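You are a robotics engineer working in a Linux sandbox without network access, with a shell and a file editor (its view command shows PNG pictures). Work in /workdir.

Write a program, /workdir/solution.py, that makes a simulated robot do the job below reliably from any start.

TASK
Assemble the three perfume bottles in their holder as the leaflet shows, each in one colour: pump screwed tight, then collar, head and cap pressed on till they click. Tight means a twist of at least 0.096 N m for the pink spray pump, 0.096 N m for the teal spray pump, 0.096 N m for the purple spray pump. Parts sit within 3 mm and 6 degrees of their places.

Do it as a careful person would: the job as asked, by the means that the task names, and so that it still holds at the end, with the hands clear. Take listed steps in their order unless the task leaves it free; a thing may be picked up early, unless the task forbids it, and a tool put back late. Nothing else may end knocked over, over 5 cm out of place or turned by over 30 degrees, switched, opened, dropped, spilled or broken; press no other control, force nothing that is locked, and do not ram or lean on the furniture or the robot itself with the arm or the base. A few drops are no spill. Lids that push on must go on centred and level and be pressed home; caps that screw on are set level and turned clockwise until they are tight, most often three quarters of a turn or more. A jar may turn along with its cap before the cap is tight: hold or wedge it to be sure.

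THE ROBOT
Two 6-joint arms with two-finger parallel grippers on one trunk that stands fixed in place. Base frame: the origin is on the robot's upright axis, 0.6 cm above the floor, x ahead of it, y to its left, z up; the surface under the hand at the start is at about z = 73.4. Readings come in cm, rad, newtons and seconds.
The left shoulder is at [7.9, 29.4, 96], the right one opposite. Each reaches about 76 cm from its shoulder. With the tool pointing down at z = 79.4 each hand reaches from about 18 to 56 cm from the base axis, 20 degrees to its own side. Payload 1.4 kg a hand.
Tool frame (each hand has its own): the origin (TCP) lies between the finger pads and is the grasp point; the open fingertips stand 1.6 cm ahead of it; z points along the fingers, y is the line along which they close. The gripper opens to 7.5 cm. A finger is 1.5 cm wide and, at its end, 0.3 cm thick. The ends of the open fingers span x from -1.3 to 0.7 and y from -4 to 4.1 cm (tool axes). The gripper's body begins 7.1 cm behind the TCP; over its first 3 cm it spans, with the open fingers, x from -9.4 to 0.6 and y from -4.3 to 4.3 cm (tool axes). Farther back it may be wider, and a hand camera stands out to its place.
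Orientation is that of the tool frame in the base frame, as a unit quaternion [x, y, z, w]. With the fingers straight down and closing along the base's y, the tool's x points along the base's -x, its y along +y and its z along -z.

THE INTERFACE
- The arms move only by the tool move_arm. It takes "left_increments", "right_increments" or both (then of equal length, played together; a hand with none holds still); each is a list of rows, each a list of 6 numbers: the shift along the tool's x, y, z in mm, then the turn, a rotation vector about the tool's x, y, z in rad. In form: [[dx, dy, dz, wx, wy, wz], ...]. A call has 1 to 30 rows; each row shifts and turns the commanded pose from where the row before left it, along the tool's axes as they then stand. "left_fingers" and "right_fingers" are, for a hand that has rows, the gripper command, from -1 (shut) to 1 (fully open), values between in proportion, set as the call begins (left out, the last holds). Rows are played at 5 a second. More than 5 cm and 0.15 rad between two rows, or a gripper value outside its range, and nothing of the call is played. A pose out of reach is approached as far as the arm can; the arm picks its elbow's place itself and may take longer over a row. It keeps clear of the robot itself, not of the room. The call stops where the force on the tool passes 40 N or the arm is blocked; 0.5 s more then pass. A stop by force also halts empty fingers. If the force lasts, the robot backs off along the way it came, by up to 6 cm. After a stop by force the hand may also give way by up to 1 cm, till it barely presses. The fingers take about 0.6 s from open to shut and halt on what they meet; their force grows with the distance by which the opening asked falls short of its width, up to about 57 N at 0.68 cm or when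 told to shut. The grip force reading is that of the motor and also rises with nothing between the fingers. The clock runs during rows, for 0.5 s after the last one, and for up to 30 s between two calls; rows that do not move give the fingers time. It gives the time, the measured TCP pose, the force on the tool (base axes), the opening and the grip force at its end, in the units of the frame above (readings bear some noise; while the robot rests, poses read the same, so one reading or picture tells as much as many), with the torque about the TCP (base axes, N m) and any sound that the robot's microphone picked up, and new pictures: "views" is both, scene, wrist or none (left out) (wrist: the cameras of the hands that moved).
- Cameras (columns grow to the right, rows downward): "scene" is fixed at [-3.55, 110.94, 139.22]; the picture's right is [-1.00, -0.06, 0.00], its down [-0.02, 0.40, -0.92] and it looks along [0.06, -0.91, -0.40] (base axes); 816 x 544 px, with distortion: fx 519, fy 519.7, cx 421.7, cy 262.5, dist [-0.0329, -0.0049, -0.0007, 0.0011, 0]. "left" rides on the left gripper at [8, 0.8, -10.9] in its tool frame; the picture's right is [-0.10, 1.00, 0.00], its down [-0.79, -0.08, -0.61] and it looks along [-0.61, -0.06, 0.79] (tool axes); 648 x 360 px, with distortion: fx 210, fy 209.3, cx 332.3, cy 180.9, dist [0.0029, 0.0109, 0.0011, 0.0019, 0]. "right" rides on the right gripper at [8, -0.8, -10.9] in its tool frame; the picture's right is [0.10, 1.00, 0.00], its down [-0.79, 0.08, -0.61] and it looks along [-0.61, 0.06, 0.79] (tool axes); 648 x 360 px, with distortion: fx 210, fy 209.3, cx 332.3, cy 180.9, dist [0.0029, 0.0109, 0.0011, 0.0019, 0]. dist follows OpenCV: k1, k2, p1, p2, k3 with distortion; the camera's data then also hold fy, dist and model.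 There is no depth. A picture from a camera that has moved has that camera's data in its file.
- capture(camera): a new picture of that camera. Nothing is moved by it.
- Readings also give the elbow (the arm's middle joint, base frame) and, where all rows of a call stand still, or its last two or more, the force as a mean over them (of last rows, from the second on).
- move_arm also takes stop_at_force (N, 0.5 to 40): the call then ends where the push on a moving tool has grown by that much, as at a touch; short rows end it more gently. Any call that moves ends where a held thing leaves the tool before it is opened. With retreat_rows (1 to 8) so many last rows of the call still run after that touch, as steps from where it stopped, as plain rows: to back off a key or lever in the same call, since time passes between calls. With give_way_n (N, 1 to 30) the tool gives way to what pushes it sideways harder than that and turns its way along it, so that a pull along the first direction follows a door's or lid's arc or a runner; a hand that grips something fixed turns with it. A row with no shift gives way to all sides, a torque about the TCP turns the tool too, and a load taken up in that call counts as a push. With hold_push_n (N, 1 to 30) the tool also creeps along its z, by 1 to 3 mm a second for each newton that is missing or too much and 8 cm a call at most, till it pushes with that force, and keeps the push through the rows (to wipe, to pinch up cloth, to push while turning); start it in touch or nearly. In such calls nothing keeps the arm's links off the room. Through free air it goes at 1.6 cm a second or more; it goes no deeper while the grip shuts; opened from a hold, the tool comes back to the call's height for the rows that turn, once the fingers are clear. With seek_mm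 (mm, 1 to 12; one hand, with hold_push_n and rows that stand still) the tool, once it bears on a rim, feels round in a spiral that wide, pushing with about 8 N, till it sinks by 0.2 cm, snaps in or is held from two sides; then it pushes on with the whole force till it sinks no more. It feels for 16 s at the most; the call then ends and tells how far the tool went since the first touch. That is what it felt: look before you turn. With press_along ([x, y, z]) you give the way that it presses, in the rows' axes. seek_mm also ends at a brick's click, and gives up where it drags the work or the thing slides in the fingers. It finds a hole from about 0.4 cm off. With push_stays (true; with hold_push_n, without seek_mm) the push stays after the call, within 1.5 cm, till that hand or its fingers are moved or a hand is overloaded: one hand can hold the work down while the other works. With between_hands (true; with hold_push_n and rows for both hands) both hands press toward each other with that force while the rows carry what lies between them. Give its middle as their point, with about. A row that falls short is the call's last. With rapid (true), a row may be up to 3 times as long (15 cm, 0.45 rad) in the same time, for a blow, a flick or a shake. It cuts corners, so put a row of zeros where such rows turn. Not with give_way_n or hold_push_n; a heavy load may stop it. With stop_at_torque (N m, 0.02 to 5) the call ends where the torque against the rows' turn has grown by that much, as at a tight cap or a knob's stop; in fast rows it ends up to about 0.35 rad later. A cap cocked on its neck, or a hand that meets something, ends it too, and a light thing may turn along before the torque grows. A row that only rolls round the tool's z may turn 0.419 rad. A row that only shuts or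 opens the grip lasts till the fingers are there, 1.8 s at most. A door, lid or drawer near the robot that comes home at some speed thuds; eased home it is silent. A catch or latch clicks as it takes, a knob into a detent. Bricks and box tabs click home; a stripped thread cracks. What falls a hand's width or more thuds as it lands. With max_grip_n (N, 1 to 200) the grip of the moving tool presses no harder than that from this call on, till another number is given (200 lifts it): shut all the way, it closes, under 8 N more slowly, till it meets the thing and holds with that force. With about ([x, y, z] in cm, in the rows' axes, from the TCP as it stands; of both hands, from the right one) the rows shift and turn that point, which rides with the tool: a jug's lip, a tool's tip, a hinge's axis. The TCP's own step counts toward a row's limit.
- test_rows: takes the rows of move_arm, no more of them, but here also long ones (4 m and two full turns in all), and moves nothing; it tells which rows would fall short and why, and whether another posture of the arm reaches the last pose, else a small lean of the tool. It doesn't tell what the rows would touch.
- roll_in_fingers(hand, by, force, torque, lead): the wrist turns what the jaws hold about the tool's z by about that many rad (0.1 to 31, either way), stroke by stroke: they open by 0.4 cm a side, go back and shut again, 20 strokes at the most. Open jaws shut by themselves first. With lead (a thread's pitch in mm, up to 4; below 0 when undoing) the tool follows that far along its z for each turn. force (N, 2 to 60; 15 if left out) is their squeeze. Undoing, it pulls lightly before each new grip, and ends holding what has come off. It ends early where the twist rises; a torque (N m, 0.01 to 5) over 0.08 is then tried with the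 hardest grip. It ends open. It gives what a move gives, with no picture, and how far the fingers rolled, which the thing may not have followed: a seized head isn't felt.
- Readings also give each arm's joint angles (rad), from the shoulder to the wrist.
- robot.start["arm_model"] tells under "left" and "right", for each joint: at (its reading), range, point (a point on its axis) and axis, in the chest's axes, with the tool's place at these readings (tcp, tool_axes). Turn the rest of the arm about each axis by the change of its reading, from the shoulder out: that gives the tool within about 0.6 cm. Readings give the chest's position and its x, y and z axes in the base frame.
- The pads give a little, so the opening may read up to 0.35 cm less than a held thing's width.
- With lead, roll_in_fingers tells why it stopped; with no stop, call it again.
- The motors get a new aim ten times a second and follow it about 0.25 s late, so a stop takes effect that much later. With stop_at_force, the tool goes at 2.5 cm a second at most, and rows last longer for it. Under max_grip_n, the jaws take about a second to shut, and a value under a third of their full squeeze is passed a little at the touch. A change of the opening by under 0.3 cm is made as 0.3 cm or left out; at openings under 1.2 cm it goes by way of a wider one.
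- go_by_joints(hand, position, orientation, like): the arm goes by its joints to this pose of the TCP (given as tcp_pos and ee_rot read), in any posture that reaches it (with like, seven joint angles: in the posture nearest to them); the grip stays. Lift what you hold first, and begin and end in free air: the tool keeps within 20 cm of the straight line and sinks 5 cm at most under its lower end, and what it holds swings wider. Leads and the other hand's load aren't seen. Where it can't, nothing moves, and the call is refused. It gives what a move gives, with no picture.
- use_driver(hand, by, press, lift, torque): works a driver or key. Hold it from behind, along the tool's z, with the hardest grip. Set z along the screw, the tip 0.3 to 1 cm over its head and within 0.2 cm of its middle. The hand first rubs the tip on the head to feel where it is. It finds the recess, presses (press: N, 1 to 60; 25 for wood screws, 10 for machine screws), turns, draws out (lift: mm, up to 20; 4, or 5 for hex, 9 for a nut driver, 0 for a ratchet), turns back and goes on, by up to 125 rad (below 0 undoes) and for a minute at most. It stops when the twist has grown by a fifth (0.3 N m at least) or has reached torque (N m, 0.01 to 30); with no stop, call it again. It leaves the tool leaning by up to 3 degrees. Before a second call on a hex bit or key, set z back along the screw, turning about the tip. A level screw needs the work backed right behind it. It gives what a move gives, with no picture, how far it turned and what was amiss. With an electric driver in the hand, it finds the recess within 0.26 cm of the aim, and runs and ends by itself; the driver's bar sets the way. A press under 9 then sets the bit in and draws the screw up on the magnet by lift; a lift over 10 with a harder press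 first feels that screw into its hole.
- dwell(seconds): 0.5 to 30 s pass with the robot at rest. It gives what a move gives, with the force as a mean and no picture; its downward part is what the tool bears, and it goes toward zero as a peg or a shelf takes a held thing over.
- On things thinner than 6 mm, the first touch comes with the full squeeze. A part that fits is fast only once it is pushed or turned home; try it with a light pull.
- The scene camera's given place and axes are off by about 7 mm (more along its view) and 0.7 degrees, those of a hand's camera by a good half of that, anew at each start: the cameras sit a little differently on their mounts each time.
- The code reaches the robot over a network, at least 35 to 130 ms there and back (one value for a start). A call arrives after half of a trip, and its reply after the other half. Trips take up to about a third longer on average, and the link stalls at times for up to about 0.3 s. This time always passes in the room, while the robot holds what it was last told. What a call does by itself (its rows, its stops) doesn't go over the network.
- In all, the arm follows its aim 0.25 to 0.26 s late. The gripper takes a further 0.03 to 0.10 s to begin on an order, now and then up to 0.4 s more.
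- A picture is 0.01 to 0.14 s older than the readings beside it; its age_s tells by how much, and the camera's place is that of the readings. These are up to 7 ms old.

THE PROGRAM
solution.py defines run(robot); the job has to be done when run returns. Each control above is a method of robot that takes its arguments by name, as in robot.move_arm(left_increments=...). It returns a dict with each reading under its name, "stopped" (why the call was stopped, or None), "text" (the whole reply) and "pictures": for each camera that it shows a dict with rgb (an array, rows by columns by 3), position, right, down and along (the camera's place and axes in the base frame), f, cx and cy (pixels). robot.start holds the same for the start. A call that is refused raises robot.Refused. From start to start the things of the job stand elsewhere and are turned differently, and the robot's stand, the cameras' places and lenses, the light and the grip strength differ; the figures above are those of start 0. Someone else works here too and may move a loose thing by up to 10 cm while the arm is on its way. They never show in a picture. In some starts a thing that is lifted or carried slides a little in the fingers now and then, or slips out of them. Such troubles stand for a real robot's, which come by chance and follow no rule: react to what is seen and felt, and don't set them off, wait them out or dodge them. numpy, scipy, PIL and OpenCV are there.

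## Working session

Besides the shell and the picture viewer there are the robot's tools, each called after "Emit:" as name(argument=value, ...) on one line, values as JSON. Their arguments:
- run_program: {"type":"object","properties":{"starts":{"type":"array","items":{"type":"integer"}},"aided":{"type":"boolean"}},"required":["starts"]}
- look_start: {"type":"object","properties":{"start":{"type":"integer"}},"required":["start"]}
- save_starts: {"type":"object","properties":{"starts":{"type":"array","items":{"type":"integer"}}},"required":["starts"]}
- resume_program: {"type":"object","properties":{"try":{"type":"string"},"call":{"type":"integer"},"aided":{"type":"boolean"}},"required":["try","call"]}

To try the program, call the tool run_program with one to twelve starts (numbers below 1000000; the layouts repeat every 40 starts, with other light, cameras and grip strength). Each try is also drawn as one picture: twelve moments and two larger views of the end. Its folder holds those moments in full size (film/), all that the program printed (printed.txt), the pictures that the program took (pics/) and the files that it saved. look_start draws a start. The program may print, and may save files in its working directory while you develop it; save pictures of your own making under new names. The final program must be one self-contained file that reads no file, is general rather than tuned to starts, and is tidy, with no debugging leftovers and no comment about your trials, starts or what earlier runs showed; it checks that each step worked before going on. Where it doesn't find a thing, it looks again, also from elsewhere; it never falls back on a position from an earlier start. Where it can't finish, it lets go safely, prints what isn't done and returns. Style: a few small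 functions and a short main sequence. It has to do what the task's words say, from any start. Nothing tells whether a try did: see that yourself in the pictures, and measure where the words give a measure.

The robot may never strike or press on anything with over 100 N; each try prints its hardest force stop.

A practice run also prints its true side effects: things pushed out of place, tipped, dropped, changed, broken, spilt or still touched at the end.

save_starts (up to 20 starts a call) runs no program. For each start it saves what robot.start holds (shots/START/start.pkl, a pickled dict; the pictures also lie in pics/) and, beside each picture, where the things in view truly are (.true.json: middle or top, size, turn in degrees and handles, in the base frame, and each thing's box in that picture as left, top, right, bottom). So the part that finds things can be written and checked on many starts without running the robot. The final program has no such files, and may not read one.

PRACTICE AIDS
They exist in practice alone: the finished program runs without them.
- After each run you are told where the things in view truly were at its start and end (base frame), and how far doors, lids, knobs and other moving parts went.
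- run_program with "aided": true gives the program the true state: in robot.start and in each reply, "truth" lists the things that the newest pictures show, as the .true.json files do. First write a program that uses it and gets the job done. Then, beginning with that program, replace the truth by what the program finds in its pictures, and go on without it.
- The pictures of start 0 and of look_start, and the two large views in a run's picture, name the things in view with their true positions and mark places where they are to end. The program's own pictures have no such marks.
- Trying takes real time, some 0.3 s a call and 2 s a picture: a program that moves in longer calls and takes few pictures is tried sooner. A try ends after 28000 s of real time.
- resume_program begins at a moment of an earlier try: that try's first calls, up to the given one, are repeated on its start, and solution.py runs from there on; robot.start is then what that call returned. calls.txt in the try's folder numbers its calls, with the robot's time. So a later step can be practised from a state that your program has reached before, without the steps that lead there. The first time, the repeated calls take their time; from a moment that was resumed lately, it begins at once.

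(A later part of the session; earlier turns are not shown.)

```bash
cd /workdir && cat src/e_arm.py src/f_find.py
```

```text
# ---------------------------------------------------------------- arms

# An arm's errors, six numbers a row: twist of its base, joint offsets, sag per torque, backlash,
# twist of the tool, and a twist that is new in each posture.
USUAL_ERRORS = np.array([[0, 0, -74.0, 0, 0, 0], [0] * 6, [0, 0, 0.004, 0.004, 0, 0],
                         [0.0022, 0.0002, 0.0002, 0.0003, 0.0005, 0.0005], [0] * 6, [0] * 6])
ERROR_DOUBTS = np.array([[0.6, 0.4, 1.0, 0.005, 0.02, 0.003], [0.015, 0.025, 0.03, 0.045, 0.04, 0.045],
                         [0, 0.003, 0.007, 0.007, 0.007, 0.004], [0.0005] * 6,
                         [0.3, 0.3, 0.3, 0.008, 0.015, 0.03], [0.04] * 3 + [0.0015] * 3])
ERROR_DRIFT = np.array([[0.02] * 3 + [0.0004] * 3, [0.0006] * 6] + [[0] * 6] * 4)
STIFFNESS = np.array([80, 80, 80, 10, 10, 10])  # N m per rad
BEAM_MIDDLE, BEAM_HALF = np.array([0, 0, 83.3]), np.array([16.3, 43, 4.3])  # carries the shoulders; base frame
SHOULDER_HALF = np.array([7.0, 7.0, 6.0])


class Trouble(Exception):
    """A step has not worked."""


class Posture:
    """Joint angles, the side of its backlash that each joint rests on, and the torques on them."""

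    def __init__(self, joints, lash):
        self.joints, self.lash, self.torques = joints, lash, weight_torques(joints)


class Arm:
    """One arm: its readings, its command and where its hand truly is."""

    def __init__(self, robot, side, world):
        self.robot, self.side, self.world = robot, side, world
        self.shoulder = SHOULDERS[side]
        self.errors = USUAL_ERRORS.copy()
        self.posture = self.picture = None
        self.slack = np.zeros(6)  # by which the joints trail their command in free air
        self.clicks = 0
        self.tried = []  # hand poses that have been worked at since the last success
        self.least_opening = 0  # below which the jaws have lost what they held
        world.doubt(self, ERROR_DOUBTS.ravel())
        self.read(robot.start)
        self.command = self.reading
        data = robot.start["pictures"][side]
        axes = Rotation.from_matrix(np.transpose([data["right"], data["down"], data["along"]])).as_matrix()
        self.mount = inv(self.reading) @ pose(data["position"], axes)

    @property
    def held(self):
        return next((thing for thing in self.world.things.values() if thing.arm is self), None)

    def read(self, reply):
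        self.reply = reply
        axes = Rotation.from_quat(reply[f"{self.side}_ee_rot"]).as_matrix()
        self.reading = pose(reply[f"{self.side}_tcp_pos"], axes)
        self.opening, self.squeeze = reply[f"{self.side}_gripper_width"], reply[f"{self.side}_finger_force"]
        self.force, self.moment = (np.array(reply[f"{self.side}_{name}"]) for name in ("ft_force", "moment"))
        self.clicks += any(sound in str(reply.get("heard")) for sound in ("snap", "click"))
        joints = solve_joints(shifted(self.reading, -self.shoulder))[0]
        lash = np.clip(self.posture.lash - (joints - self.posture.joints) / 0.0022, -1, 1) if self.posture else 0 * joints
        self.take(Posture(joints, lash))

    def take(self, posture):
        """Go over to another posture; the farther off it is, the less the known errors hold."""
        way = norm(posture.joints - self.posture.joints) if self.posture else 0
        kept = 0.9 * np.exp(-way / 0.3)
        self.errors[5] *= kept
        self.world.fade(self.world.slots[self][-6:], kept)
        drift = ERROR_DRIFT * np.sqrt(way)
        drift[5] = ERROR_DOUBTS[5] * np.sqrt(1 - kept ** 2)
        self.world.doubt(self, drift.ravel())
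        self.posture = posture
        self.hand = self.true_hand(posture)

    def correct(self, step):
        self.errors = self.errors + step.reshape(6, 6)
        self.hand = self.true_hand(self.posture)

    def true_joints(self, posture):
        return posture.joints + self.errors[1] + self.errors[2] * posture.torques + self.errors[3] * posture.lash

    def true_hand(self, posture):
        base, tool = nudge(pose(self.shoulder), self.errors[0]), nudge(pose(), self.errors[4])
        return nudge(base @ link_frames(self.true_joints(posture))[6] @ tool, self.errors[5])

    def error_slopes(self, posture):
        hand, twists = self.true_hand(posture), joint_twists(self.true_joints(posture))
        return np.hstack([lever(hand[:3, 3] - self.shoulder - self.errors[0, :3]), twists, twists * posture.torques,
                          twists * posture.lash, np.kron(np.eye(2), hand[:3, :3]), np.eye(6)])

    def joints_for(self, hands, torques=None):
        """Joint readings that bring the hand to true poses, and their room to the limits."""
        base, tool = nudge(pose(self.shoulder), self.errors[0]), nudge(pose(), self.errors[4])
        joints = solve_joints(inv(base) @ hands @ inv(tool))[0]
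        stretched = joints[..., 2] - LOWEST[2]
        joints = joints - self.errors[1] - self.errors[2] * (self.posture.torques if torques is None else torques)
        return joints, np.minimum(np.minimum(joints - LOWEST, HIGHEST - joints).min(-1), stretched)

    def exact_joints(self, hand):
        return self.joints_for(hand, weight_torques(self.joints_for(hand)[0]))[0]

    def hands_at(self, joints):
        base, tool = nudge(pose(self.shoulder), self.errors[0]), nudge(pose(), self.errors[4])
        return base @ link_frames(joints + self.errors[1] + self.errors[2] * self.posture.torques)[6] @ tool

    def balls(self, hands, opening):
        """The hand, its wrist motor and its forearm at these poses as balls, and their room to the robot's body."""
        balls = hand_balls(opening)
        elbow, wrist, tool = shifted(link_frames(self.joints_for(hands)[0])[[2, 4, 6]], self.shoulder)
        centres = np.hstack([apply(tool, balls[:, :3]), apply(wrist, np.array([6.5 * Z])),
                             apply(elbow, np.linspace(LINKS[3], [6, 0, 6], 4))])
        radii = np.tile(np.r_[balls[:, 3], [4.3] * 5], (len(hands), 1))
        room = np.minimum(box_distance(centres - BEAM_MIDDLE, BEAM_HALF), box_distance(centres - self.shoulder, SHOULDER_HALF))
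        return np.dstack([apply(hands @ inv(tool), centres), radii]), (room - radii).min(1)

    def rows_to(self, command):
        """Advance the command to a pose by as few rows as may be, rounded as the robot rounds them."""
        twist = gap(self.command, command)
        for left in range(int(max(norm(twist[:3]) / 4.8, norm(twist[3:]) / 0.145)), -1, -1):
            step = gap(pose(), inv(self.command) @ command) / (left + 1)
            step = np.r_[step[:3].round(2), step[3:].round(3)]
            self.command = self.command @ nudge(pose(), step)
            yield (step * [10, 10, 10, 1, 1, 1]).round(3).tolist()

    def play(self, commands, opening=None, **options):
        """Send commanded poses."""
        if opening is not None:
            options[f"{self.side}_fingers"] = float(np.clip(2 * opening / FULL_OPENING - 1, -1, 1))
        rows = [row for command in commands for row in self.rows_to(command)]
        for first in range(0, len(rows), 30):
            try:
                self.read(self.robot.move_arm(**{f"{self.side}_increments": rows[first:first + 30]}, **options))
                stopped = self.reply["stopped"]
            except self.robot.Refused as refusal:
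                stopped = refusal
            if stopped or "out of reach" in self.reply["text"]:
                self.command = self.reading
            if stopped:
                raise Trouble(f"the {self.side} arm was stopped: {stopped}")
            if self.held and self.opening < self.least_opening:
                raise Trouble(f"the {self.held} has slipped out")

    def snap(self):
        """Come to rest and take a picture."""
        self.play([self.command], views="wrist")
        self.picture = Picture(self.reply["pictures"][self.side], self)
        return self.picture

    def look(self):
        return self.world.observe(self.snap())

    def aim(self):
        """The joint angles that are commanded now."""
        return solve_joints(shifted(self.command, -self.shoulder))[0]

    def change_to(self, hand):
        """The change of the joint angles that takes the hand to a true pose."""
        return self.exact_joints(hand) - self.exact_joints(self.hand)

    def drive(self, path, **options):
        self.play(list(shifted(link_frames(np.array(path))[6], self.shoulder)), **options)

    def slide(self, hand, step=1.0, **options):
        """Move the hand straight to a true pose, by changing the command as much as the hand is off."""
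        twist, aim = gap(self.hand, hand), self.aim()
        count = int(max(norm(twist[:3]) / step, norm(twist[3:]) / (0.05 * step))) + 1
        self.drive([aim + self.change_to(nudge(self.hand, twist * (k + 1) / count)) for k in range(count)], **options)

    def strain(self, force):
        """The change of the command that makes the blocked hand push down with a force."""
        return joint_twists(self.true_joints(self.posture))[2] * -force / 100 / STIFFNESS

    def relax(self):
        """Stop pushing."""
        self.drive(np.linspace(self.aim(), self.posture.joints + self.slack, 4)[1:])

    def settle(self, hand, within=0.06, tries=8):
        """Correct the command until the hand rests at a true pose."""
        for _ in range(tries):
            if norm(gap(self.hand, hand) * [1, 1, 0.7, 3, 3, 3]) < within:
                break
            self.drive([self.aim() + 0.7 * self.change_to(hand)])

    def joint_path(self, waypoints, pace=1.0):
        """Joint angles through the waypoints, in steps that one row can take."""
        path = []
        for start, end in zip(waypoints, waypoints[1:]):
            tools = link_frames(np.linspace(start, end, 9))[6]
            steps = inv(tools[:-1]) @ tools[1:]
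            size = max(norm(steps[:, :3, 3], axis=1).max() / 3.0, norm(rotvec(steps[:, :3, :3]), axis=1).max() / 0.12)
            path += list(np.linspace(start, end, int(8 * size / pace) + 2)[1:])

    def follow(self, waypoints, pace=1.0, **options):
        self.drive(self.joint_path([self.aim(), *waypoints], pace), **options)

    def calibrate_mount(self, pictures):
        """Place the camera against the fingers by where it sees their tips."""
        rays = [self.mount[:3, :3] @ pictures[0].ray(tip) for tip in fingertip_pixels(pictures)]
        first, second = (ray / ray[2] for ray in rays)
        position = OPEN_TIP * [1, 0, 1] - (first + second) * OPEN_TIP[1] / norm(second - first)
        if norm(position - self.mount[:3, 3]) < 1.8:
            self.mount[:3, 3] = position
        for picture in pictures:
            picture.free = picture.beside_gripper()



# ---------------------------------------------------------------- finding things

AREAS = {"bottle": 26, "pump": 3.8, "collar": 7.5, "head": 2.0, "cap": 13}  # of their outlines, roughly


def votes(pictures, points, colour):
    """The share of the pictures in which each point has the colour."""
    total = count = 0
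    for picture in pictures:
        seen = local(picture.camera, points)
        pixels = picture.project(seen)
        free = sample(picture.free, pixels) * (seen[..., 2] > 1)
        total, count = total + free * sample(picture.masks[colour], pixels), count + free
    return total / (count + 0.5)


def find_slab(pictures, kind, colour, around, reach, yaws):
    """The place where the top of a box shows in its colour, with other colours all round it."""
    prism, cell = SHAPES[kind][0], 0.4
    steps = cell * np.arange(-int(reach / cell) - 38, int(reach / cell) + 39)
    points = np.stack(np.meshgrid(steps + around[0], steps + around[1], prism.top, indexing="ij"), -1)[:, :, 0]
    shares = votes(pictures, points, colour).astype(np.float32)
    window = points[:77, :77] - points[38, 38]
    results = []
    for yaw in yaws:
        distance = box_distance((window @ rot(yaw * Z))[..., :2], prism.half)
        inside, rim = distance < 0, (distance > 0) & (distance < 2)
        scores = cv2.matchTemplate(shares, (inside / inside.sum() - rim / rim.sum()).astype(np.float32), cv2.TM_CCORR)
        row, column = np.unravel_index(scores.argmax(), scores.shape)
        results.append((scores.max(), pose(points[row + 38, column + 38] * [1, 1, 0], rot(yaw * Z))))
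    score, place = max(results, key=lambda result: result[0])
    return score, Thing(kind, colour, place)


def find_leaflet(pictures, holder):
    """The leaning leaflet behind the holder, by its white lower edge and corners against the table."""
    lean = rot(0.47 * Y)
    along, corners = np.outer(np.linspace(-20, 20, 14), Y), np.array([[0, y, z] for y in (-1, 1) for z in (1, 2, 3)])
    inside = np.vstack([along + 0.6 * Z, corners * [1, 20.3, 1]]) @ lean.T
    outside = np.vstack([along - 0.6 * Z, corners * [1, 21.7, 1]]) @ lean.T
    trials = np.array(list(itertools.product(np.arange(11, 21, 0.5), np.arange(-13, 8), np.arange(-0.2, 0.21, 0.025))))
    feet = holder.frame @ pose(trials * [1, 1, 0], rot(trials * Z))
    scores = votes(pictures, apply(feet, inside), "white") * votes(pictures, apply(feet, outside), "wooden")
    return feet[scores.mean(1).argmax()] @ pose(axes=lean) @ pose(SHAPES["leaflet"][0].half[0] * X)


def replay(world, pictures):
    """Correct the model by pictures that were taken in earlier postures."""
    postures = [arm.posture for arm in world.arms]
    for picture in pictures:
        picture.arm.take(picture.posture)
        world.observe(picture)
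    for arm, posture in zip(world.arms, postures):
        arm.take(posture)


def review(world, pictures):
    """Fit the model anew to the pictures, the best views of the holder first."""
    holder = world.things["pale", "holder"]

    def worth(picture):
        outline = Outline(holder, picture, picture.camera)
        return outline.in_sight(outline.points, []).sum() / outline.whole - outline.range / 200

    for arm in world.arms:
        world.doubt(arm, ERROR_DOUBTS.ravel(), anew=True)
    for thing in world.things.values():
        world.add(thing, loose(thing))
    replay(world, sorted(pictures, key=worth, reverse=True))


def loose(thing):
    """The doubt about a thing that has only been seen roughly."""
    return LYING if thing.kind == "pump" else STANDING


def find_fixtures(world, pictures):
    """Find the holder, the white block and the leaflet, and the cameras' errors with them."""
    score, holder = find_slab(pictures, "holder", "pale", (45, 5), 30, np.arange(-1.2, 1.21, 0.05))
    if score < 0.08:
        return False
    world.things.clear()
    world.add(holder, STANDING)
    review(world, pictures)
    yaws = heading(holder.frame[:, 0]) + np.arange(-0.3, 0.31, 0.03)
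    world.add(find_slab(pictures, "block", "white", apply(holder.frame, -19 * Y), 9, yaws)[1], STANDING)
    leaflet = find_leaflet(pictures, holder)
    for name, offset in (("middle", 0), ("left", 63), ("right", -63)):  # the neighbours' leaflets stand in its row
        world.add(Thing("leaflet", name, shifted(leaflet, offset * holder.frame[:3, 1])), STANDING)
    return True


def blobs(picture, colour):
    """The middle of each patch of a colour, and its area as seen from 1 cm."""
    contours = cv2.findContours(picture.masks[colour] & picture.free, cv2.RETR_EXTERNAL, cv2.CHAIN_APPROX_SIMPLE)[0]
    for hull in map(cv2.convexHull, contours):
        moments = cv2.moments(hull)
        if moments["m00"] > 8:
            middle = np.array([moments["m10"], moments["m01"]]) / moments["m00"]
            area = moments["m00"] + cv2.arcLength(hull, True) / 2
            yield middle, area / picture.focal.prod() / norm(picture.ray(middle)) ** 3


def spots(world, pictures, thing, height):
    """Where patches of the right colour and size put a part's middle, if that is at the given height."""
    points, holder = [], world.things["pale", "holder"].frame
    for picture in pictures:
        eye = picture.camera[:3, 3]
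        for middle, area in blobs(picture, thing.colour):
            point = picture.point_at(middle, height)
            on_bench = box_distance(local(holder, point)[:2] - [0, 5], [36, 52]) < 0
            if on_bench and 0.3 < area * norm(point - eye) ** 2 / AREAS[thing.kind] < 1.9:
                points.append(point)
    points = np.reshape(points, (-1, 3))
    for other in world.things.values():
        points = points[other.distance(points) > {"leaflet": -1, "holder": -1}.get(other.kind, 0.4)]
    if len(points):
        ring = SHAPES["cap"][0].corners[:32:2] * 2.5
        points = points[votes(pictures, points[:, None] * [1, 1, 0] + ring, "wooden").mean(1) > 0.15]
    for _ in range(6):
        if not len(points):
            break
        near = norm(points[:, None] - points, axis=-1) < 0.6
        crowd = near[near.sum(1).argmax()]
        yield points[crowd].mean(0)
        points = points[~crowd]


def likeness(thing, views, reach):
    """How well a thing's outline shows in the pictures, each given with the known things' outlines."""
    total, count = 0, 0.5
    for picture, camera, others in views:
        outline = Outline(thing, picture, camera)
        outline.keep(outline.in_sight(outline.points, others))
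        if len(outline.points) >= 6:
            weight = len(outline.points) / outline.whole * min(30 / outline.range, 2)
            total, count = total + weight * outline.contrast(reach)[0], count + weight
    return total / count


def streaks(pictures, lines):
    """How plainly the pictures show a white streak along each row of points."""
    total = 0
    for picture in pictures:
        seen = local(picture.camera, lines)
        pixels, scale = picture.project(seen), picture.focal[0] / np.maximum(seen[..., 2:], 5)
        across = unit((pixels[:, :1] - pixels[:, -1:])[..., ::-1] * [1, -1])
        offsets = np.array([-0.15 * scale, 0 * scale, 0.15 * scale, -0.35 * scale - 1.5, 0.35 * scale + 1.5])
        shades = np.log([sample(picture.rgb, places).min(-1) + 0.03 for places in pixels + offsets * across])
        ridge = np.clip(2 * (shades[:3].max(0) - shades[3:].max(0)), -0.3, 1)
        total = total + ridge * sample(picture.free, pixels) * (seen[..., 2] > 5) / norm(seen, axis=-1)
    return total.sum(1)


def pump_axes(world, pictures, middle):
    """How a pump lies, by the direction in which its white tube leaves the ferrule."""
    may_lean = world.clearance(as_balls(middle[None]), table=False) < 5
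    tilts = np.arange(-0.36, 0.9, 0.12) if may_lean else [0]
    yaws, tilts = (grid.ravel() for grid in np.meshgrid(np.arange(0, 6.28, 0.08), tilts))
    axes = rot(np.outer(yaws, Z)) @ rot(np.outer(tilts + np.pi / 2, Y))
    lines = middle + axes[:, None, :, 2] * np.array([1.3, -2, -2.6, -3.2, -3.8, -4.3, -4.8])[:, None]
    clear = world.clearance(as_balls(lines)) > -0.3
    return axes[np.argmax(streaks(pictures, lines) * (1 - 0.4 * np.abs(tilts)) * clear)]


def candidates(world, pictures, thing, rest):
    """Places that a part might have."""
    half = thing.prisms[0 if thing.kind == "bottle" else -1].top / 2
    if thing.kind == "pump":
        for height in (1.05, 1.8, 2.5, 3.15):
            for spot in spots(world, pictures, thing, height):
                yield pose(spot, pump_axes(world, pictures, spot)) @ pose(-half * Z)
        return
    turns = spins(18) if abs(rest[2, 2]) < 0.9 else spins(24)[:12 if thing.kind == "bottle" else 1]
    for spot in spots(world, pictures, thing, apply(rest, half * Z)[2]):
        yield from pose(spot, (turns @ rest)[:, :3, :3]) @ pose(-half * Z)


def climb(thing, views):
    """Shift and turn a part on the table till it fits best. Gives its likeness and the part there."""
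    best = likeness(thing, views, 2), thing
    for size in (0.5, 0.5, 0.25, 0.15):
        for twist in np.vstack([np.diag([size, size, 0, 0, 0, 0.3 * size])[[0, 1, 5]] * side for side in (1, -1)]):
            trial = thing.at(nudge(best[1].place, lever(best[1].place[:3, 3] - best[1].middle) @ twist))
            best = max(best, (likeness(trial, views, 2), trial), key=lambda pair: pair[0])
    return best


def end_for_end(thing):
    """The part turned over, so that its body fills the same room."""
    middle = pose(Z * thing.prisms[0].top / 2)
    return thing.at(thing.frame @ middle @ pose(axes=DOWN) @ inv(middle))


def is_reversed(world, picture, thing):
    """Whether the end of a part that faces the camera is plain where it should be hollow, or the other way round."""
    outlines = world.outlines(picture)
    outline, body = Outline(thing, picture, picture.camera), thing.prisms[0]
    disc = np.vstack([SHAPES["cap"][0].corners[:32:2] * body.half.min() * size for size in (0.08, 0.2, 0.3, 0.42)])
    for height, side in ((0, -1), (body.top, 1)):
        points = apply(outline.view, disc + height * Z)
        if side * outline.view[:3, 2] @ unit(points[0]) < -0.35 and outline.in_sight(points, outlines).all():
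            shades = sample(picture.rgb, picture.project(points)).max(1)
            hollow = 1 - np.percentile(shades, 8) / np.percentile(shades, 75)
            return hollow < 0.15 if (side > 0) == (thing.kind == "bottle") else hollow > 0.42
    return False


def find_part(world, pictures, thing):
    """The likeness of a part's best place in the pictures, and the part there."""
    def has_room(trial):
        return world.clearance(as_balls(apply(trial.frame, thing.skin)), table=False) > -0.6

    views = [(picture, picture.camera, world.outlines(picture)) for picture in pictures]
    best = 0, thing
    for rest in thing.rests()[:None if thing.handled else 1]:
        trials = list(filter(has_room, map(thing.at, candidates(world, pictures, thing, rest))))
        if trials:
            found = climb(max(trials, key=lambda trial: likeness(trial, views, 4)), views)
            if abs(rest[2, 2]) < 0.1 and thing.kind != "pump":
                found = max(found, climb(end_for_end(found[1]), views), key=lambda pair: pair[0])
            best = found if found[0] > best[0] + 0.04 else best
    if thing.handled and (thing.kind == "bottle" or (thing.colour, "bottle") in world.things):
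        seated = thing.at(seat(world, thing))
        best = max(best, (likeness(seated, views, 1) - 0.1, seated), key=lambda pair: pair[0])
    return best


def find_parts(world, pictures):
    """Look in the pictures for all parts whose place isn't known, the big ones first."""
    found = []
    for thing in sorted(world.lost.values(), key=lambda thing: -AREAS[thing.kind]):
        score, thing = find_part(world, pictures, thing)
        if score > 0.42:
            thing.tumbled = thing.handled and thing.kind in ("bottle", "head", "cap")
            world.add(thing, loose(thing))
            found.append(thing)
    return found


def let_rest(world, thing):
    """Where a part is seen close to a way of resting on the table, take it to rest just so."""
    alone = world.clearance(as_balls(apply(thing.frame, thing.skin)), [thing], table=False) > 0.8
    for rest in thing.rests():
        up = thing.frame[:3, :3] @ rest[2, :3]
        if thing.kind == "bottle" and abs(rest[2, 2]) < 0.9:
            up *= np.sign(up[2])
        elif abs(rest[2, 2]) < 0.9:
            axis = thing.frame[:3, 2]
            up = rest[2, 2] * axis + norm(rest[2, :2]) * unit(Z - axis[2] * axis)
        if up[2] > (0.9 if alone else 0.975) and abs(thing.frame[2, 3] - rest[2, 3]) < (1 if alone else 0.35):
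            frame = nudge(thing.frame, np.r_[0, 0, rest[2, 3] - thing.frame[2, 3], np.cross(up, Z)])
            world.constrain(thing, frame, [9, 9, 0.03, 0.003, 0.003, 9])
```

```bash
cd /workdir && cat src/g_plan.py src/i_job.py
```

```text
# ---------------------------------------------------------------- planning

TILTS = np.radians(np.arange(-132, 133, 6))
# Where a part may be gripped: the height of the pads on it, and the least height for the fingertips.
GRIP_HEIGHTS = {"bottle": (3.8, 2.5), "pump": (0.85, -0.1), "collar": (1.2, 0.5), "head": (0.9, 0.2), "cap": (2.2, 1.0)}
ROD_HEIGHTS = (-2.0, -3.5, 2.45)  # a pump may be shifted by its tube or stem, too
JAW_ROOM = 0.55  # between each open jaw and the part
HOVER = 9.0  # the hand comes down on its work from this far above


def grips(thing):
    """Hand poses in a part's frame, by turn about the part and by the way it sits in the hand."""
    axes = tool_axes(0.0, TILTS)
    finger = np.vstack(np.linspace(finger_corners(0)[0, :3], finger_corners(0)[0, 1:4], 4)).reshape(-1, 3)
    height, least = GRIP_HEIGHTS[thing.kind]
    drop = ((finger - PAD) @ axes[:, 2].T).min(0)
    ways = pose(np.outer(np.maximum(height, least - np.maximum(drop, -1)), Z) - axes @ PAD, axes)
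    ways = np.vstack([shifted(ways, offset * X) for offset in (0, 0.35, -0.35)])
    if thing.kind == "pump":
        more = np.vstack([pose(height * Z - axes @ (1.35 * PAD), axes) for height in ROD_HEIGHTS])
        ways = np.vstack([ways, more[thing.prisms[0].distance(apply(more, finger)).min(1) > 0.1]])
    if thing.kind == "bottle":
        ways = np.vstack(spins(4)[:2, None] @ ways)
    return symmetries(thing)[:, None] @ ways


def symmetries(thing):
    return spins(2 if thing.kind == "bottle" else 36)


def width(thing, grip):
    """A part's width between the jaws."""
    if thing.kind == "pump" and not -1 < apply(grip, PAD)[2] < 2:
        return 2 * thing.rods[0].radius
    return 2 * thing.prisms[0 if thing.kind == "bottle" else -1].half[int(abs(grip[1, 1]) > 0.7)]


def is_awkward(thing, grip):
    """Whether a grip is off centre or on a pump's rod, and only good for shifting the part."""
    return norm(apply(grip, PAD)[:2]) > 0.1 or width(thing, grip) < 1


def opening_for(thing, grip):
    size = width(thing, grip)
    return size + (1.3 if size > 1 and is_awkward(thing, grip) else 2) * JAW_ROOM


def raised(hands, height):
    """Hand poses shifted upward in the plane between the jaws."""
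    return shifted(hands, height * unit(Z - hands[..., 2, 1, None] * hands[..., :3, 1]))


def rate(world, arm, hands, opening, skip, rises=(0, 2, 5, HOVER)):
    """How well the arm can come down to each pose from above; minus infinity if it can't."""
    flat = hands.reshape(-1, 4, 4)
    scores = np.where((np.abs(flat[:, 2, 1]) < 0.55) & (flat[:, 2, 2] < -0.3), 1.0, -1.0)
    live = np.flatnonzero(scores > 0)
    for rise in rises if len(live) else ():
        scores[live] = np.minimum(scores[live], (arm.joints_for(raised(flat[live], rise))[1] - 0.06) / 0.3)
    for rise in rises:
        live = np.flatnonzero(scores > 0)
        if len(live):
            balls, room = arm.balls(raised(flat[live], rise), opening)
            is_tip = np.zeros(balls.shape[1], bool)
            is_tip[:len(hand_balls(0))] = hand_balls(0)[:, 2] > -1
            room = np.min([room, world.clearance(balls[:, is_tip], skip, table=False) - 0.1,
                           world.clearance(balls[:, ~is_tip], skip) - 0.4], axis=0)
            scores[live] = np.minimum(scores[live], np.where(balls[:, is_tip, 2].min(1) > 0.03, room, -1))
    joints = np.abs(arm.joints_for(flat)[0])
    ease = 2 * np.sqrt(np.abs(scores)) - 1.5 * (flat[:, 2, 2] + np.abs(flat[:, 2, 1])) - joints[:, 4:] @ [0.3, 0.1]
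    for tried in arm.tried:
        ease -= 1.5 * np.exp(-norm((flat - tried) * [1, 1, 1, 0.25], axis=(1, 2)))
    return np.where(scores > 0, ease, -np.inf).reshape(hands.shape[:-2])


def level(thing):
    """Spin a round part's frame so that level jaws can take it even where it lies on its side."""
    axis = thing.place[:3, 2]
    if thing.kind != "bottle" and abs(axis[2]) < 0.95:
        across = unit(np.cross(Z, axis))
        thing.place = pose(thing.place[:3, 3], np.c_[np.cross(across, axis), across, axis])


class Holds:
    """For a part at some place: the best grip and its score, by arm and by the way it sits in the hand."""

    def __init__(self, world, thing, frame, skip=(), only=None, awkward=True):
        choices = grips(thing)
        styles = np.array([(opening_for(thing, grip), is_awkward(thing, grip)) for grip in choices[0]])
        scores = np.full((len(world.arms), *choices.shape[:2]), -np.inf)
        for (index, arm), (opening, penalty) in itertools.product(enumerate(world.arms), np.unique(styles, axis=0)):
            some = (styles == (opening, penalty)).all(1) & (only is None or np.isfinite(only.scores[index]))
            if some.any() and (awkward or not penalty):
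                scores[index][:, some] = rate(world, arm, frame @ choices[:, some], opening, [thing, *skip]) - 0.7 * penalty
        self.frame, self.scores = frame, scores.max(1)
        self.grips = choices[scores.argmax(1), np.arange(len(styles))]


class Move:
    """The best way for one arm to take a part from one place to another."""

    def __init__(self, world, source, target):
        scores = source.scores + target.scores
        best = np.unravel_index(scores.argmax(), scores.shape)
        self.score, self.arm, self.grip, self.target = scores[best], world.arms[best[0]], source.grips[best], target.frame


def free_places(world, thing, rests):
    """Places on the bare table where a part could be put down, the roomiest first."""
    holder = world.things["pale", "holder"].frame
    points = apply(holder, np.array(list(itertools.product(range(-20, 13, 2), range(-16, 30, 2), [0.0]))))
    room = world.clearance(as_balls(points + Z)[:, None], [thing], table=False)
    bare = votes(world.overview, points[:, None] + 2 * SHAPES["cap"][0].corners[:32:4], "wooden").mean(1) > 0.7
    worth = np.minimum(room, 8) - 0.15 * norm(points - [33, 0, 0], axis=1)
    usable = bare & (room > 3.5)
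    points = points[usable][np.argsort(-worth[usable])]
    while len(points):
        for rest in rests:
            for turn in spins(8)[:8 if abs(rest[2, 2]) < 0.9 else 4 if thing.kind == "bottle" else 1]:
                place = pose(points[0]) @ turn @ rest
                if world.clearance(as_balls(apply(place, thing.skin)), [thing], table=False) > 1.5:
                    yield place
        points = points[norm(points - points[0], axis=1) > 5]


def plan_detour(world, thing, source, target):
    """The best move to a place on the table from which the part can go on to its target, and their score."""
    best, most = None, -np.inf
    for rests in (thing.rests()[:1], thing.rests()[1:]):
        for count, place in enumerate(free_places(world, thing, rests) if np.isfinite(source.scores.max()) else ()):
            if count > 24 and most > 0:
                return best, most
            first = Move(world, source, Holds(world, thing, place, only=source))
            onward = Move(world, Holds(world, thing, place, only=target), target)
            score = first.score + max(onward.score, -10) - 7.5
            if score > most and norm(gap(thing.frame, place) * [1, 1, 1, 4, 4, 4]) > 4:
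                best, most = first, score
    return best, most


def is_free(world, arm, waypoints, margin):
    hands = arm.hands_at(arm.joint_path(waypoints, 0.6))
    balls, room = arm.balls(hands, arm.opening)
    if arm.held:
        balls = np.hstack([balls, as_balls(apply(hands @ arm.held.place, arm.held.skin))])
    room = np.minimum(room + 1, world.clearance(balls))
    steps = 0.2 * np.arange(len(room))
    return (room > np.minimum(margin, np.minimum(room[0] + steps, room[-1] + steps[::-1]) - 0.3)).all()


def fly(world, arm, hand):
    """Take the hand to a pose through free air, by way of another posture if need be."""
    start, end = arm.posture.joints, arm.exact_joints(hand)
    ways = [[start, end]]
    for share in (0.3, 0.6, 1.0):
        high = [joints + share * (np.r_[joints[0], 0.1, -0.25, 1.3, 0, joints[5]] - joints) for joints in (start, end)]
        ways += [[start, np.mean(high, axis=0), end], [start, *high, end]]
    for margin, way in itertools.product((2.5, 1.0), ways):
        if is_free(world, arm, way, margin):
            return arm.follow(way[1:])
    raise Trouble(f"the {arm.side} arm has no free way")


def park(world, arm):
    side = np.sign(arm.shoulder[1])
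    hand = pose([27, side * 42, 23], tool_axes(side * 0.4, 0.1))
    if norm(gap(arm.hand, hand)) > 4:
        fly(world, arm, hand)


def travel(world, arm, hand):
    """Get the other arm out of the way and take this one to a pose."""
    for other in world.arms:
        if other is not arm:
            park(world, other)
    fly(world, arm, hand)


# ---------------------------------------------------------------- looking around

# Poses (x, y, z, yaw, tilt) from which the left hand sees its half of the table; the right one mirrors them.
VIEWS = [(25, 38, 19, 1.4, -0.1), (26, 24, 19, 1.5, 0), (28, 38, 20, 0, -0.2), (27, 22, 20, -0.3, -0.25),
         (26, 4, 18, -0.3, -0.15), (33, 6, 19, -1.2, 0), (38, 10, 18, 0, 0), (38, 20, 18, 0.8, 0),
         (40, 30, 18, -1.2, 0), (40, 32, 18, -0.2, 0)]


def survey(world):
    """Look over the table with both hands, and find the fixtures and the parts."""
    for rise, turn in ((0, 0), (2, 0.25)):
        for arm in world.arms:
            side = np.sign(arm.shoulder[1])
            for x, y, z, yaw, tilt in VIEWS:
                travel(world, arm, pose([x, side * y, z + rise], tool_axes(side * (yaw - turn), tilt)))
                world.overview.append(arm.snap())
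            arm.calibrate_mount([picture for picture in world.overview if picture.arm is arm])
        if find_fixtures(world, world.overview):
            find_parts(world, world.overview)
            for _ in range(2):
                review(world, world.overview)
            return
    raise Trouble("the holder is nowhere to be seen")


def look_over(world, point, turn):
    """Take a picture of a point of the table from as near as an arm gets, if one does."""
    yaws, tilts, backs = (grid.ravel() for grid in np.meshgrid(np.arange(-1.8, 1.9, 0.3), [-0.2, 0, 0.3, 0.6], [0, 6, 12]))
    hands = pose(point + 13 * Z - rot(np.outer(yaws, Z))[:, :, 0] * backs[:, None], tool_axes(yaws, tilts))
    scores = np.array([rate(world, arm, hands, arm.opening, (), (-2, 0)) for arm in world.arms])
    scores += 0.5 * np.cos(yaws - turn) - 0.03 * backs
    index, best = np.unravel_index(scores.argmax(), scores.shape)
    if not np.isfinite(scores.max()):
        return []
    travel(world, world.arms[index], hands[best])
    world.arms[index].look()
    return [world.arms[index].picture]


def search(world, colour, kind):
    """Look for a part all over the bench, first where it was last, or else far from the hands."""
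    holder, last = world.things["pale", "holder"].frame, world.lost[colour, kind].place[:3, 3] * [1, 1, 0]
    points = apply(holder, np.array(list(itertools.product((-17, 0, 15), (-30, -12, 6, 24, 40), [0]))))
    points = [last, *points[np.argsort(norm(points - last, axis=1))]] if last.any() else points[np.argsort(-points[:, 0])]
    pictures = []
    for point in points:
        pictures = pictures[-4:] + look_over(world, point, -0.9) + look_over(world, point, 0.9)
        if pictures and find_parts(world, pictures):
            replay(world, pictures[::-1])
        if (colour, kind) in world.things:
            return
    raise Trouble(f"the {colour} {kind} is nowhere to be seen")


# ---------------------------------------------------------------- the job

def with_bottles(world):
    """The room with stand-ins for the finished bottles in the holder."""
    later = copy.copy(world)
    later.things = dict(world.things)
    for colour in COLOURS:
        later.things[colour, "finished"] = Thing("bottle", colour, pocket(world, colour))
        later.things[colour, "finished"].join(Thing("cap", colour))
    return later


def loose_parts(world):
    return [thing for thing in world.things.values()
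            if thing.kind in KINDS and not (thing.kind == "bottle" and is_seated(world, thing))]


def will_be_shut_in(world, thing):
    level(thing)
    return Holds(with_bottles(world), thing, thing.frame, loose_parts(world)).scores.max() < 2


def plan_move(world, thing, aside=False):
    """A part's next move, and whether that goes to its seat rather than to a better place on the table."""
    let_rest(world, thing)
    level(thing)
    frame = shifted(pocket(world, thing.colour), SEATS.get(thing.kind, [0])[0] * Z)
    source = Holds(world, thing, thing.frame, own_parts(world, thing))
    target = Holds(world, thing, frame, [world.things.get((thing.colour, "bottle"))], awkward=False)
    move = Move(world, source, target)
    if aside or move.score < 4:
        detour, score = plan_detour(with_bottles(world) if aside else world, thing, source, target)
        if aside or score > move.score:
            return detour, False
    return move if np.isfinite(move.score) else None, True


def parts_near(world, thing, balls):
    """The other loose parts that come close to these balls, the nearest first."""
    gaps = {other: (other.distance(balls[..., :3]) - balls[..., 3]).min() for other in loose_parts(world)}
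    return sorted((other for other in gaps if gaps[other] < 0.8 and other is not thing), key=gaps.get)


def blockers(world, thing, frame):
    """The loose parts that are where the hand would best hold a part at this place."""
    holds = Holds(world, thing, frame, loose_parts(world) + own_parts(world, thing.at(frame)))
    best = Move(world, holds, holds)
    hands = np.array([raised(frame @ best.grip, rise) for rise in (0, 2, 5)])
    return parts_near(world, thing, best.arm.balls(hands, opening_for(thing, best.grip))[0]) if best.score > -np.inf else []


def set_aside(world, things):
    """Take the first of these parts that can be gripped to a free place, or else one that is in their way."""
    for thing in things:
        move = plan_move(world, thing, aside=True)[0]
        if move:
            pick(world, move.arm, thing, move.grip)
            return put_down(world, move.arm, move.target)
        things += [other for other in blockers(world, thing, thing.frame) if other not in things]
    raise Trouble("there is no room for the jaws")


def advance(world, thing):
    """Do the next thing that brings a part nearer to being home."""
    place = seat(world, thing)
    if thing.kind == "pump" and is_seated(world, thing) and thing.turned < 2 * THREAD:
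        return screw(world, thing)
    if in_the_way := parts_near(world, thing, as_balls(apply(place, thing.skin) + np.arange(3)[:, None, None] * Z)):
        return set_aside(world, in_the_way)
    move, to_seat = plan_move(world, thing)
    if not move:
        return set_aside(world, blockers(world, thing, thing.frame) + blockers(world, thing, place))
    pick(world, move.arm, thing, move.grip)
    if not to_seat:
        return put_down(world, move.arm, move.target)
    insert(world, move.arm, carry(world, move.arm, seat(world, thing)))
    world.hand_over(thing, None)
    if thing.kind in KINDS[2:]:
        world.fasten(thing)
        thing = world.things[thing.colour, "bottle"]
    else:
        world.doubt(str(thing), [0, 0, 0.1, 0.03, 0.03, 0])
        world.constrain(thing, upright(thing.frame, seat(world, thing)[2, 3]), [9, 9, 0.02, 0.002, 0.002, 9])
    withdraw(world, move.arm, thing)


def upright(frame, height):
    return nudge(frame, np.r_[0, 0, height - frame[2, 3], np.cross(frame[:3, 2], Z)])


def steps_left(world):
    """The parts that are not home, in the leaflet's order."""
    return [(colour, kind) for kind in KINDS for colour in COLOURS if (colour, kind) in world.lost
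            or (colour, kind) in world.things and not (kind == "bottle" and is_seated(world, world.things[colour, kind]))]


def free_hand(world, arm):
    """After a trouble: put down what the hand still holds, or let go of what it touches, and rise."""
    thing = arm.held
    if thing and thing.kind in KINDS[2:] and arm.clicks:
        world.fasten(thing)
    elif thing and arm.opening < arm.least_opening:
        world.lose(thing)
    if not arm.held:
        arm.play([arm.command] * 3, opening=max(arm.opening + 2 * JAW_ROOM * (arm.squeeze > 3), 2))
    if arm.hand[2, 3] < 15:
        arm.slide(shifted(arm.hand, min(HOVER, 16 - arm.hand[2, 3]) * Z), 1.5)
    if arm.held:
        track(world, arm, thing, 4 * CARRIED)
        put_down(world, arm, safe_place(world, arm, thing))


def safe_place(world, arm, thing):
    """A place on the table for the held part: at rest if may be, or else just as it hangs."""
    axes = thing.frame[:3, :3]
    for rests, least in itertools.product((thing.rests(), [pose(-(thing.skin @ axes[2]).min() * Z, axes)]), (2, -np.inf)):
        for place in free_places(world, thing, rests):
            if rate_places(world, arm, place)[0].max() > least:
                return place
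    raise Trouble(f"there is no place for the {thing}")


def attempt(world, step, work):
    """Clear up after earlier troubles; then look for the part or, if its place is known, work on it."""
    try:
        for arm in world.arms:
            if arm.held or arm.hand[2, 3] < HOVER or arm.squeeze > 3:
                free_hand(world, arm)
        for thing in [thing for thing in world.things.values() if thing.kind in KINDS and thing.misses > 3]:
            world.lose(thing)
        if step in world.lost:
            return search(world, *step)
        work(world, world.things[step])
        for arm in world.arms:
            arm.tried.clear()
    except Trouble as trouble:
        print(f"Trying again, since {trouble}.")


def fetch_early(world):
    """Find the parts that haven't shown yet, and bring out those that the bottles would shut in."""
    for kind, colour in itertools.product(KINDS, COLOURS):
        for _ in range(4):
            thing = world.things.get((colour, kind))
            if thing and (kind == "bottle" or not will_be_shut_in(world, thing)):
                break
            attempt(world, (colour, kind), lambda world, thing: set_aside(world, [thing]))


def assemble(world):
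    """Work through the steps. Of the parts of one kind, the one that has had the fewest tries comes next."""
    tries = collections.Counter()
    while steps := [step for step in steps_left(world) if all(tries[step[0], kind] < 12 for kind in KINDS)]:
        step = min((step for step in steps if step[1] == steps[0][1]), key=lambda step: tries[step] // 3)
        if world.lost and step not in world.lost and not tries[step]:
            attempt(world, next(iter(world.lost)), None)
        else:
            attempt(world, step, advance)
        tries[step] += 1


def withdraw_hands(world):
    """End with empty hands, away from the work."""
    for arm in 2 * world.arms:
        try:
            free_hand(world, arm)
            park(world, arm)
        except Trouble as trouble:
            print(f"A hand isn't clear yet, since {trouble}.")


def run(robot):
    world = World(robot)
    try:
        survey(world)
        fetch_early(world)
        assemble(world)
    except Trouble as trouble:
        print(f"Stopping, since {trouble}.")
    withdraw_hands(world)
    missing = [f"{colour} {kind}" for colour, kind in steps_left(world)]
    print("Not done: " + ", ".join(missing) if missing else "All three bottles are assembled.")
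```

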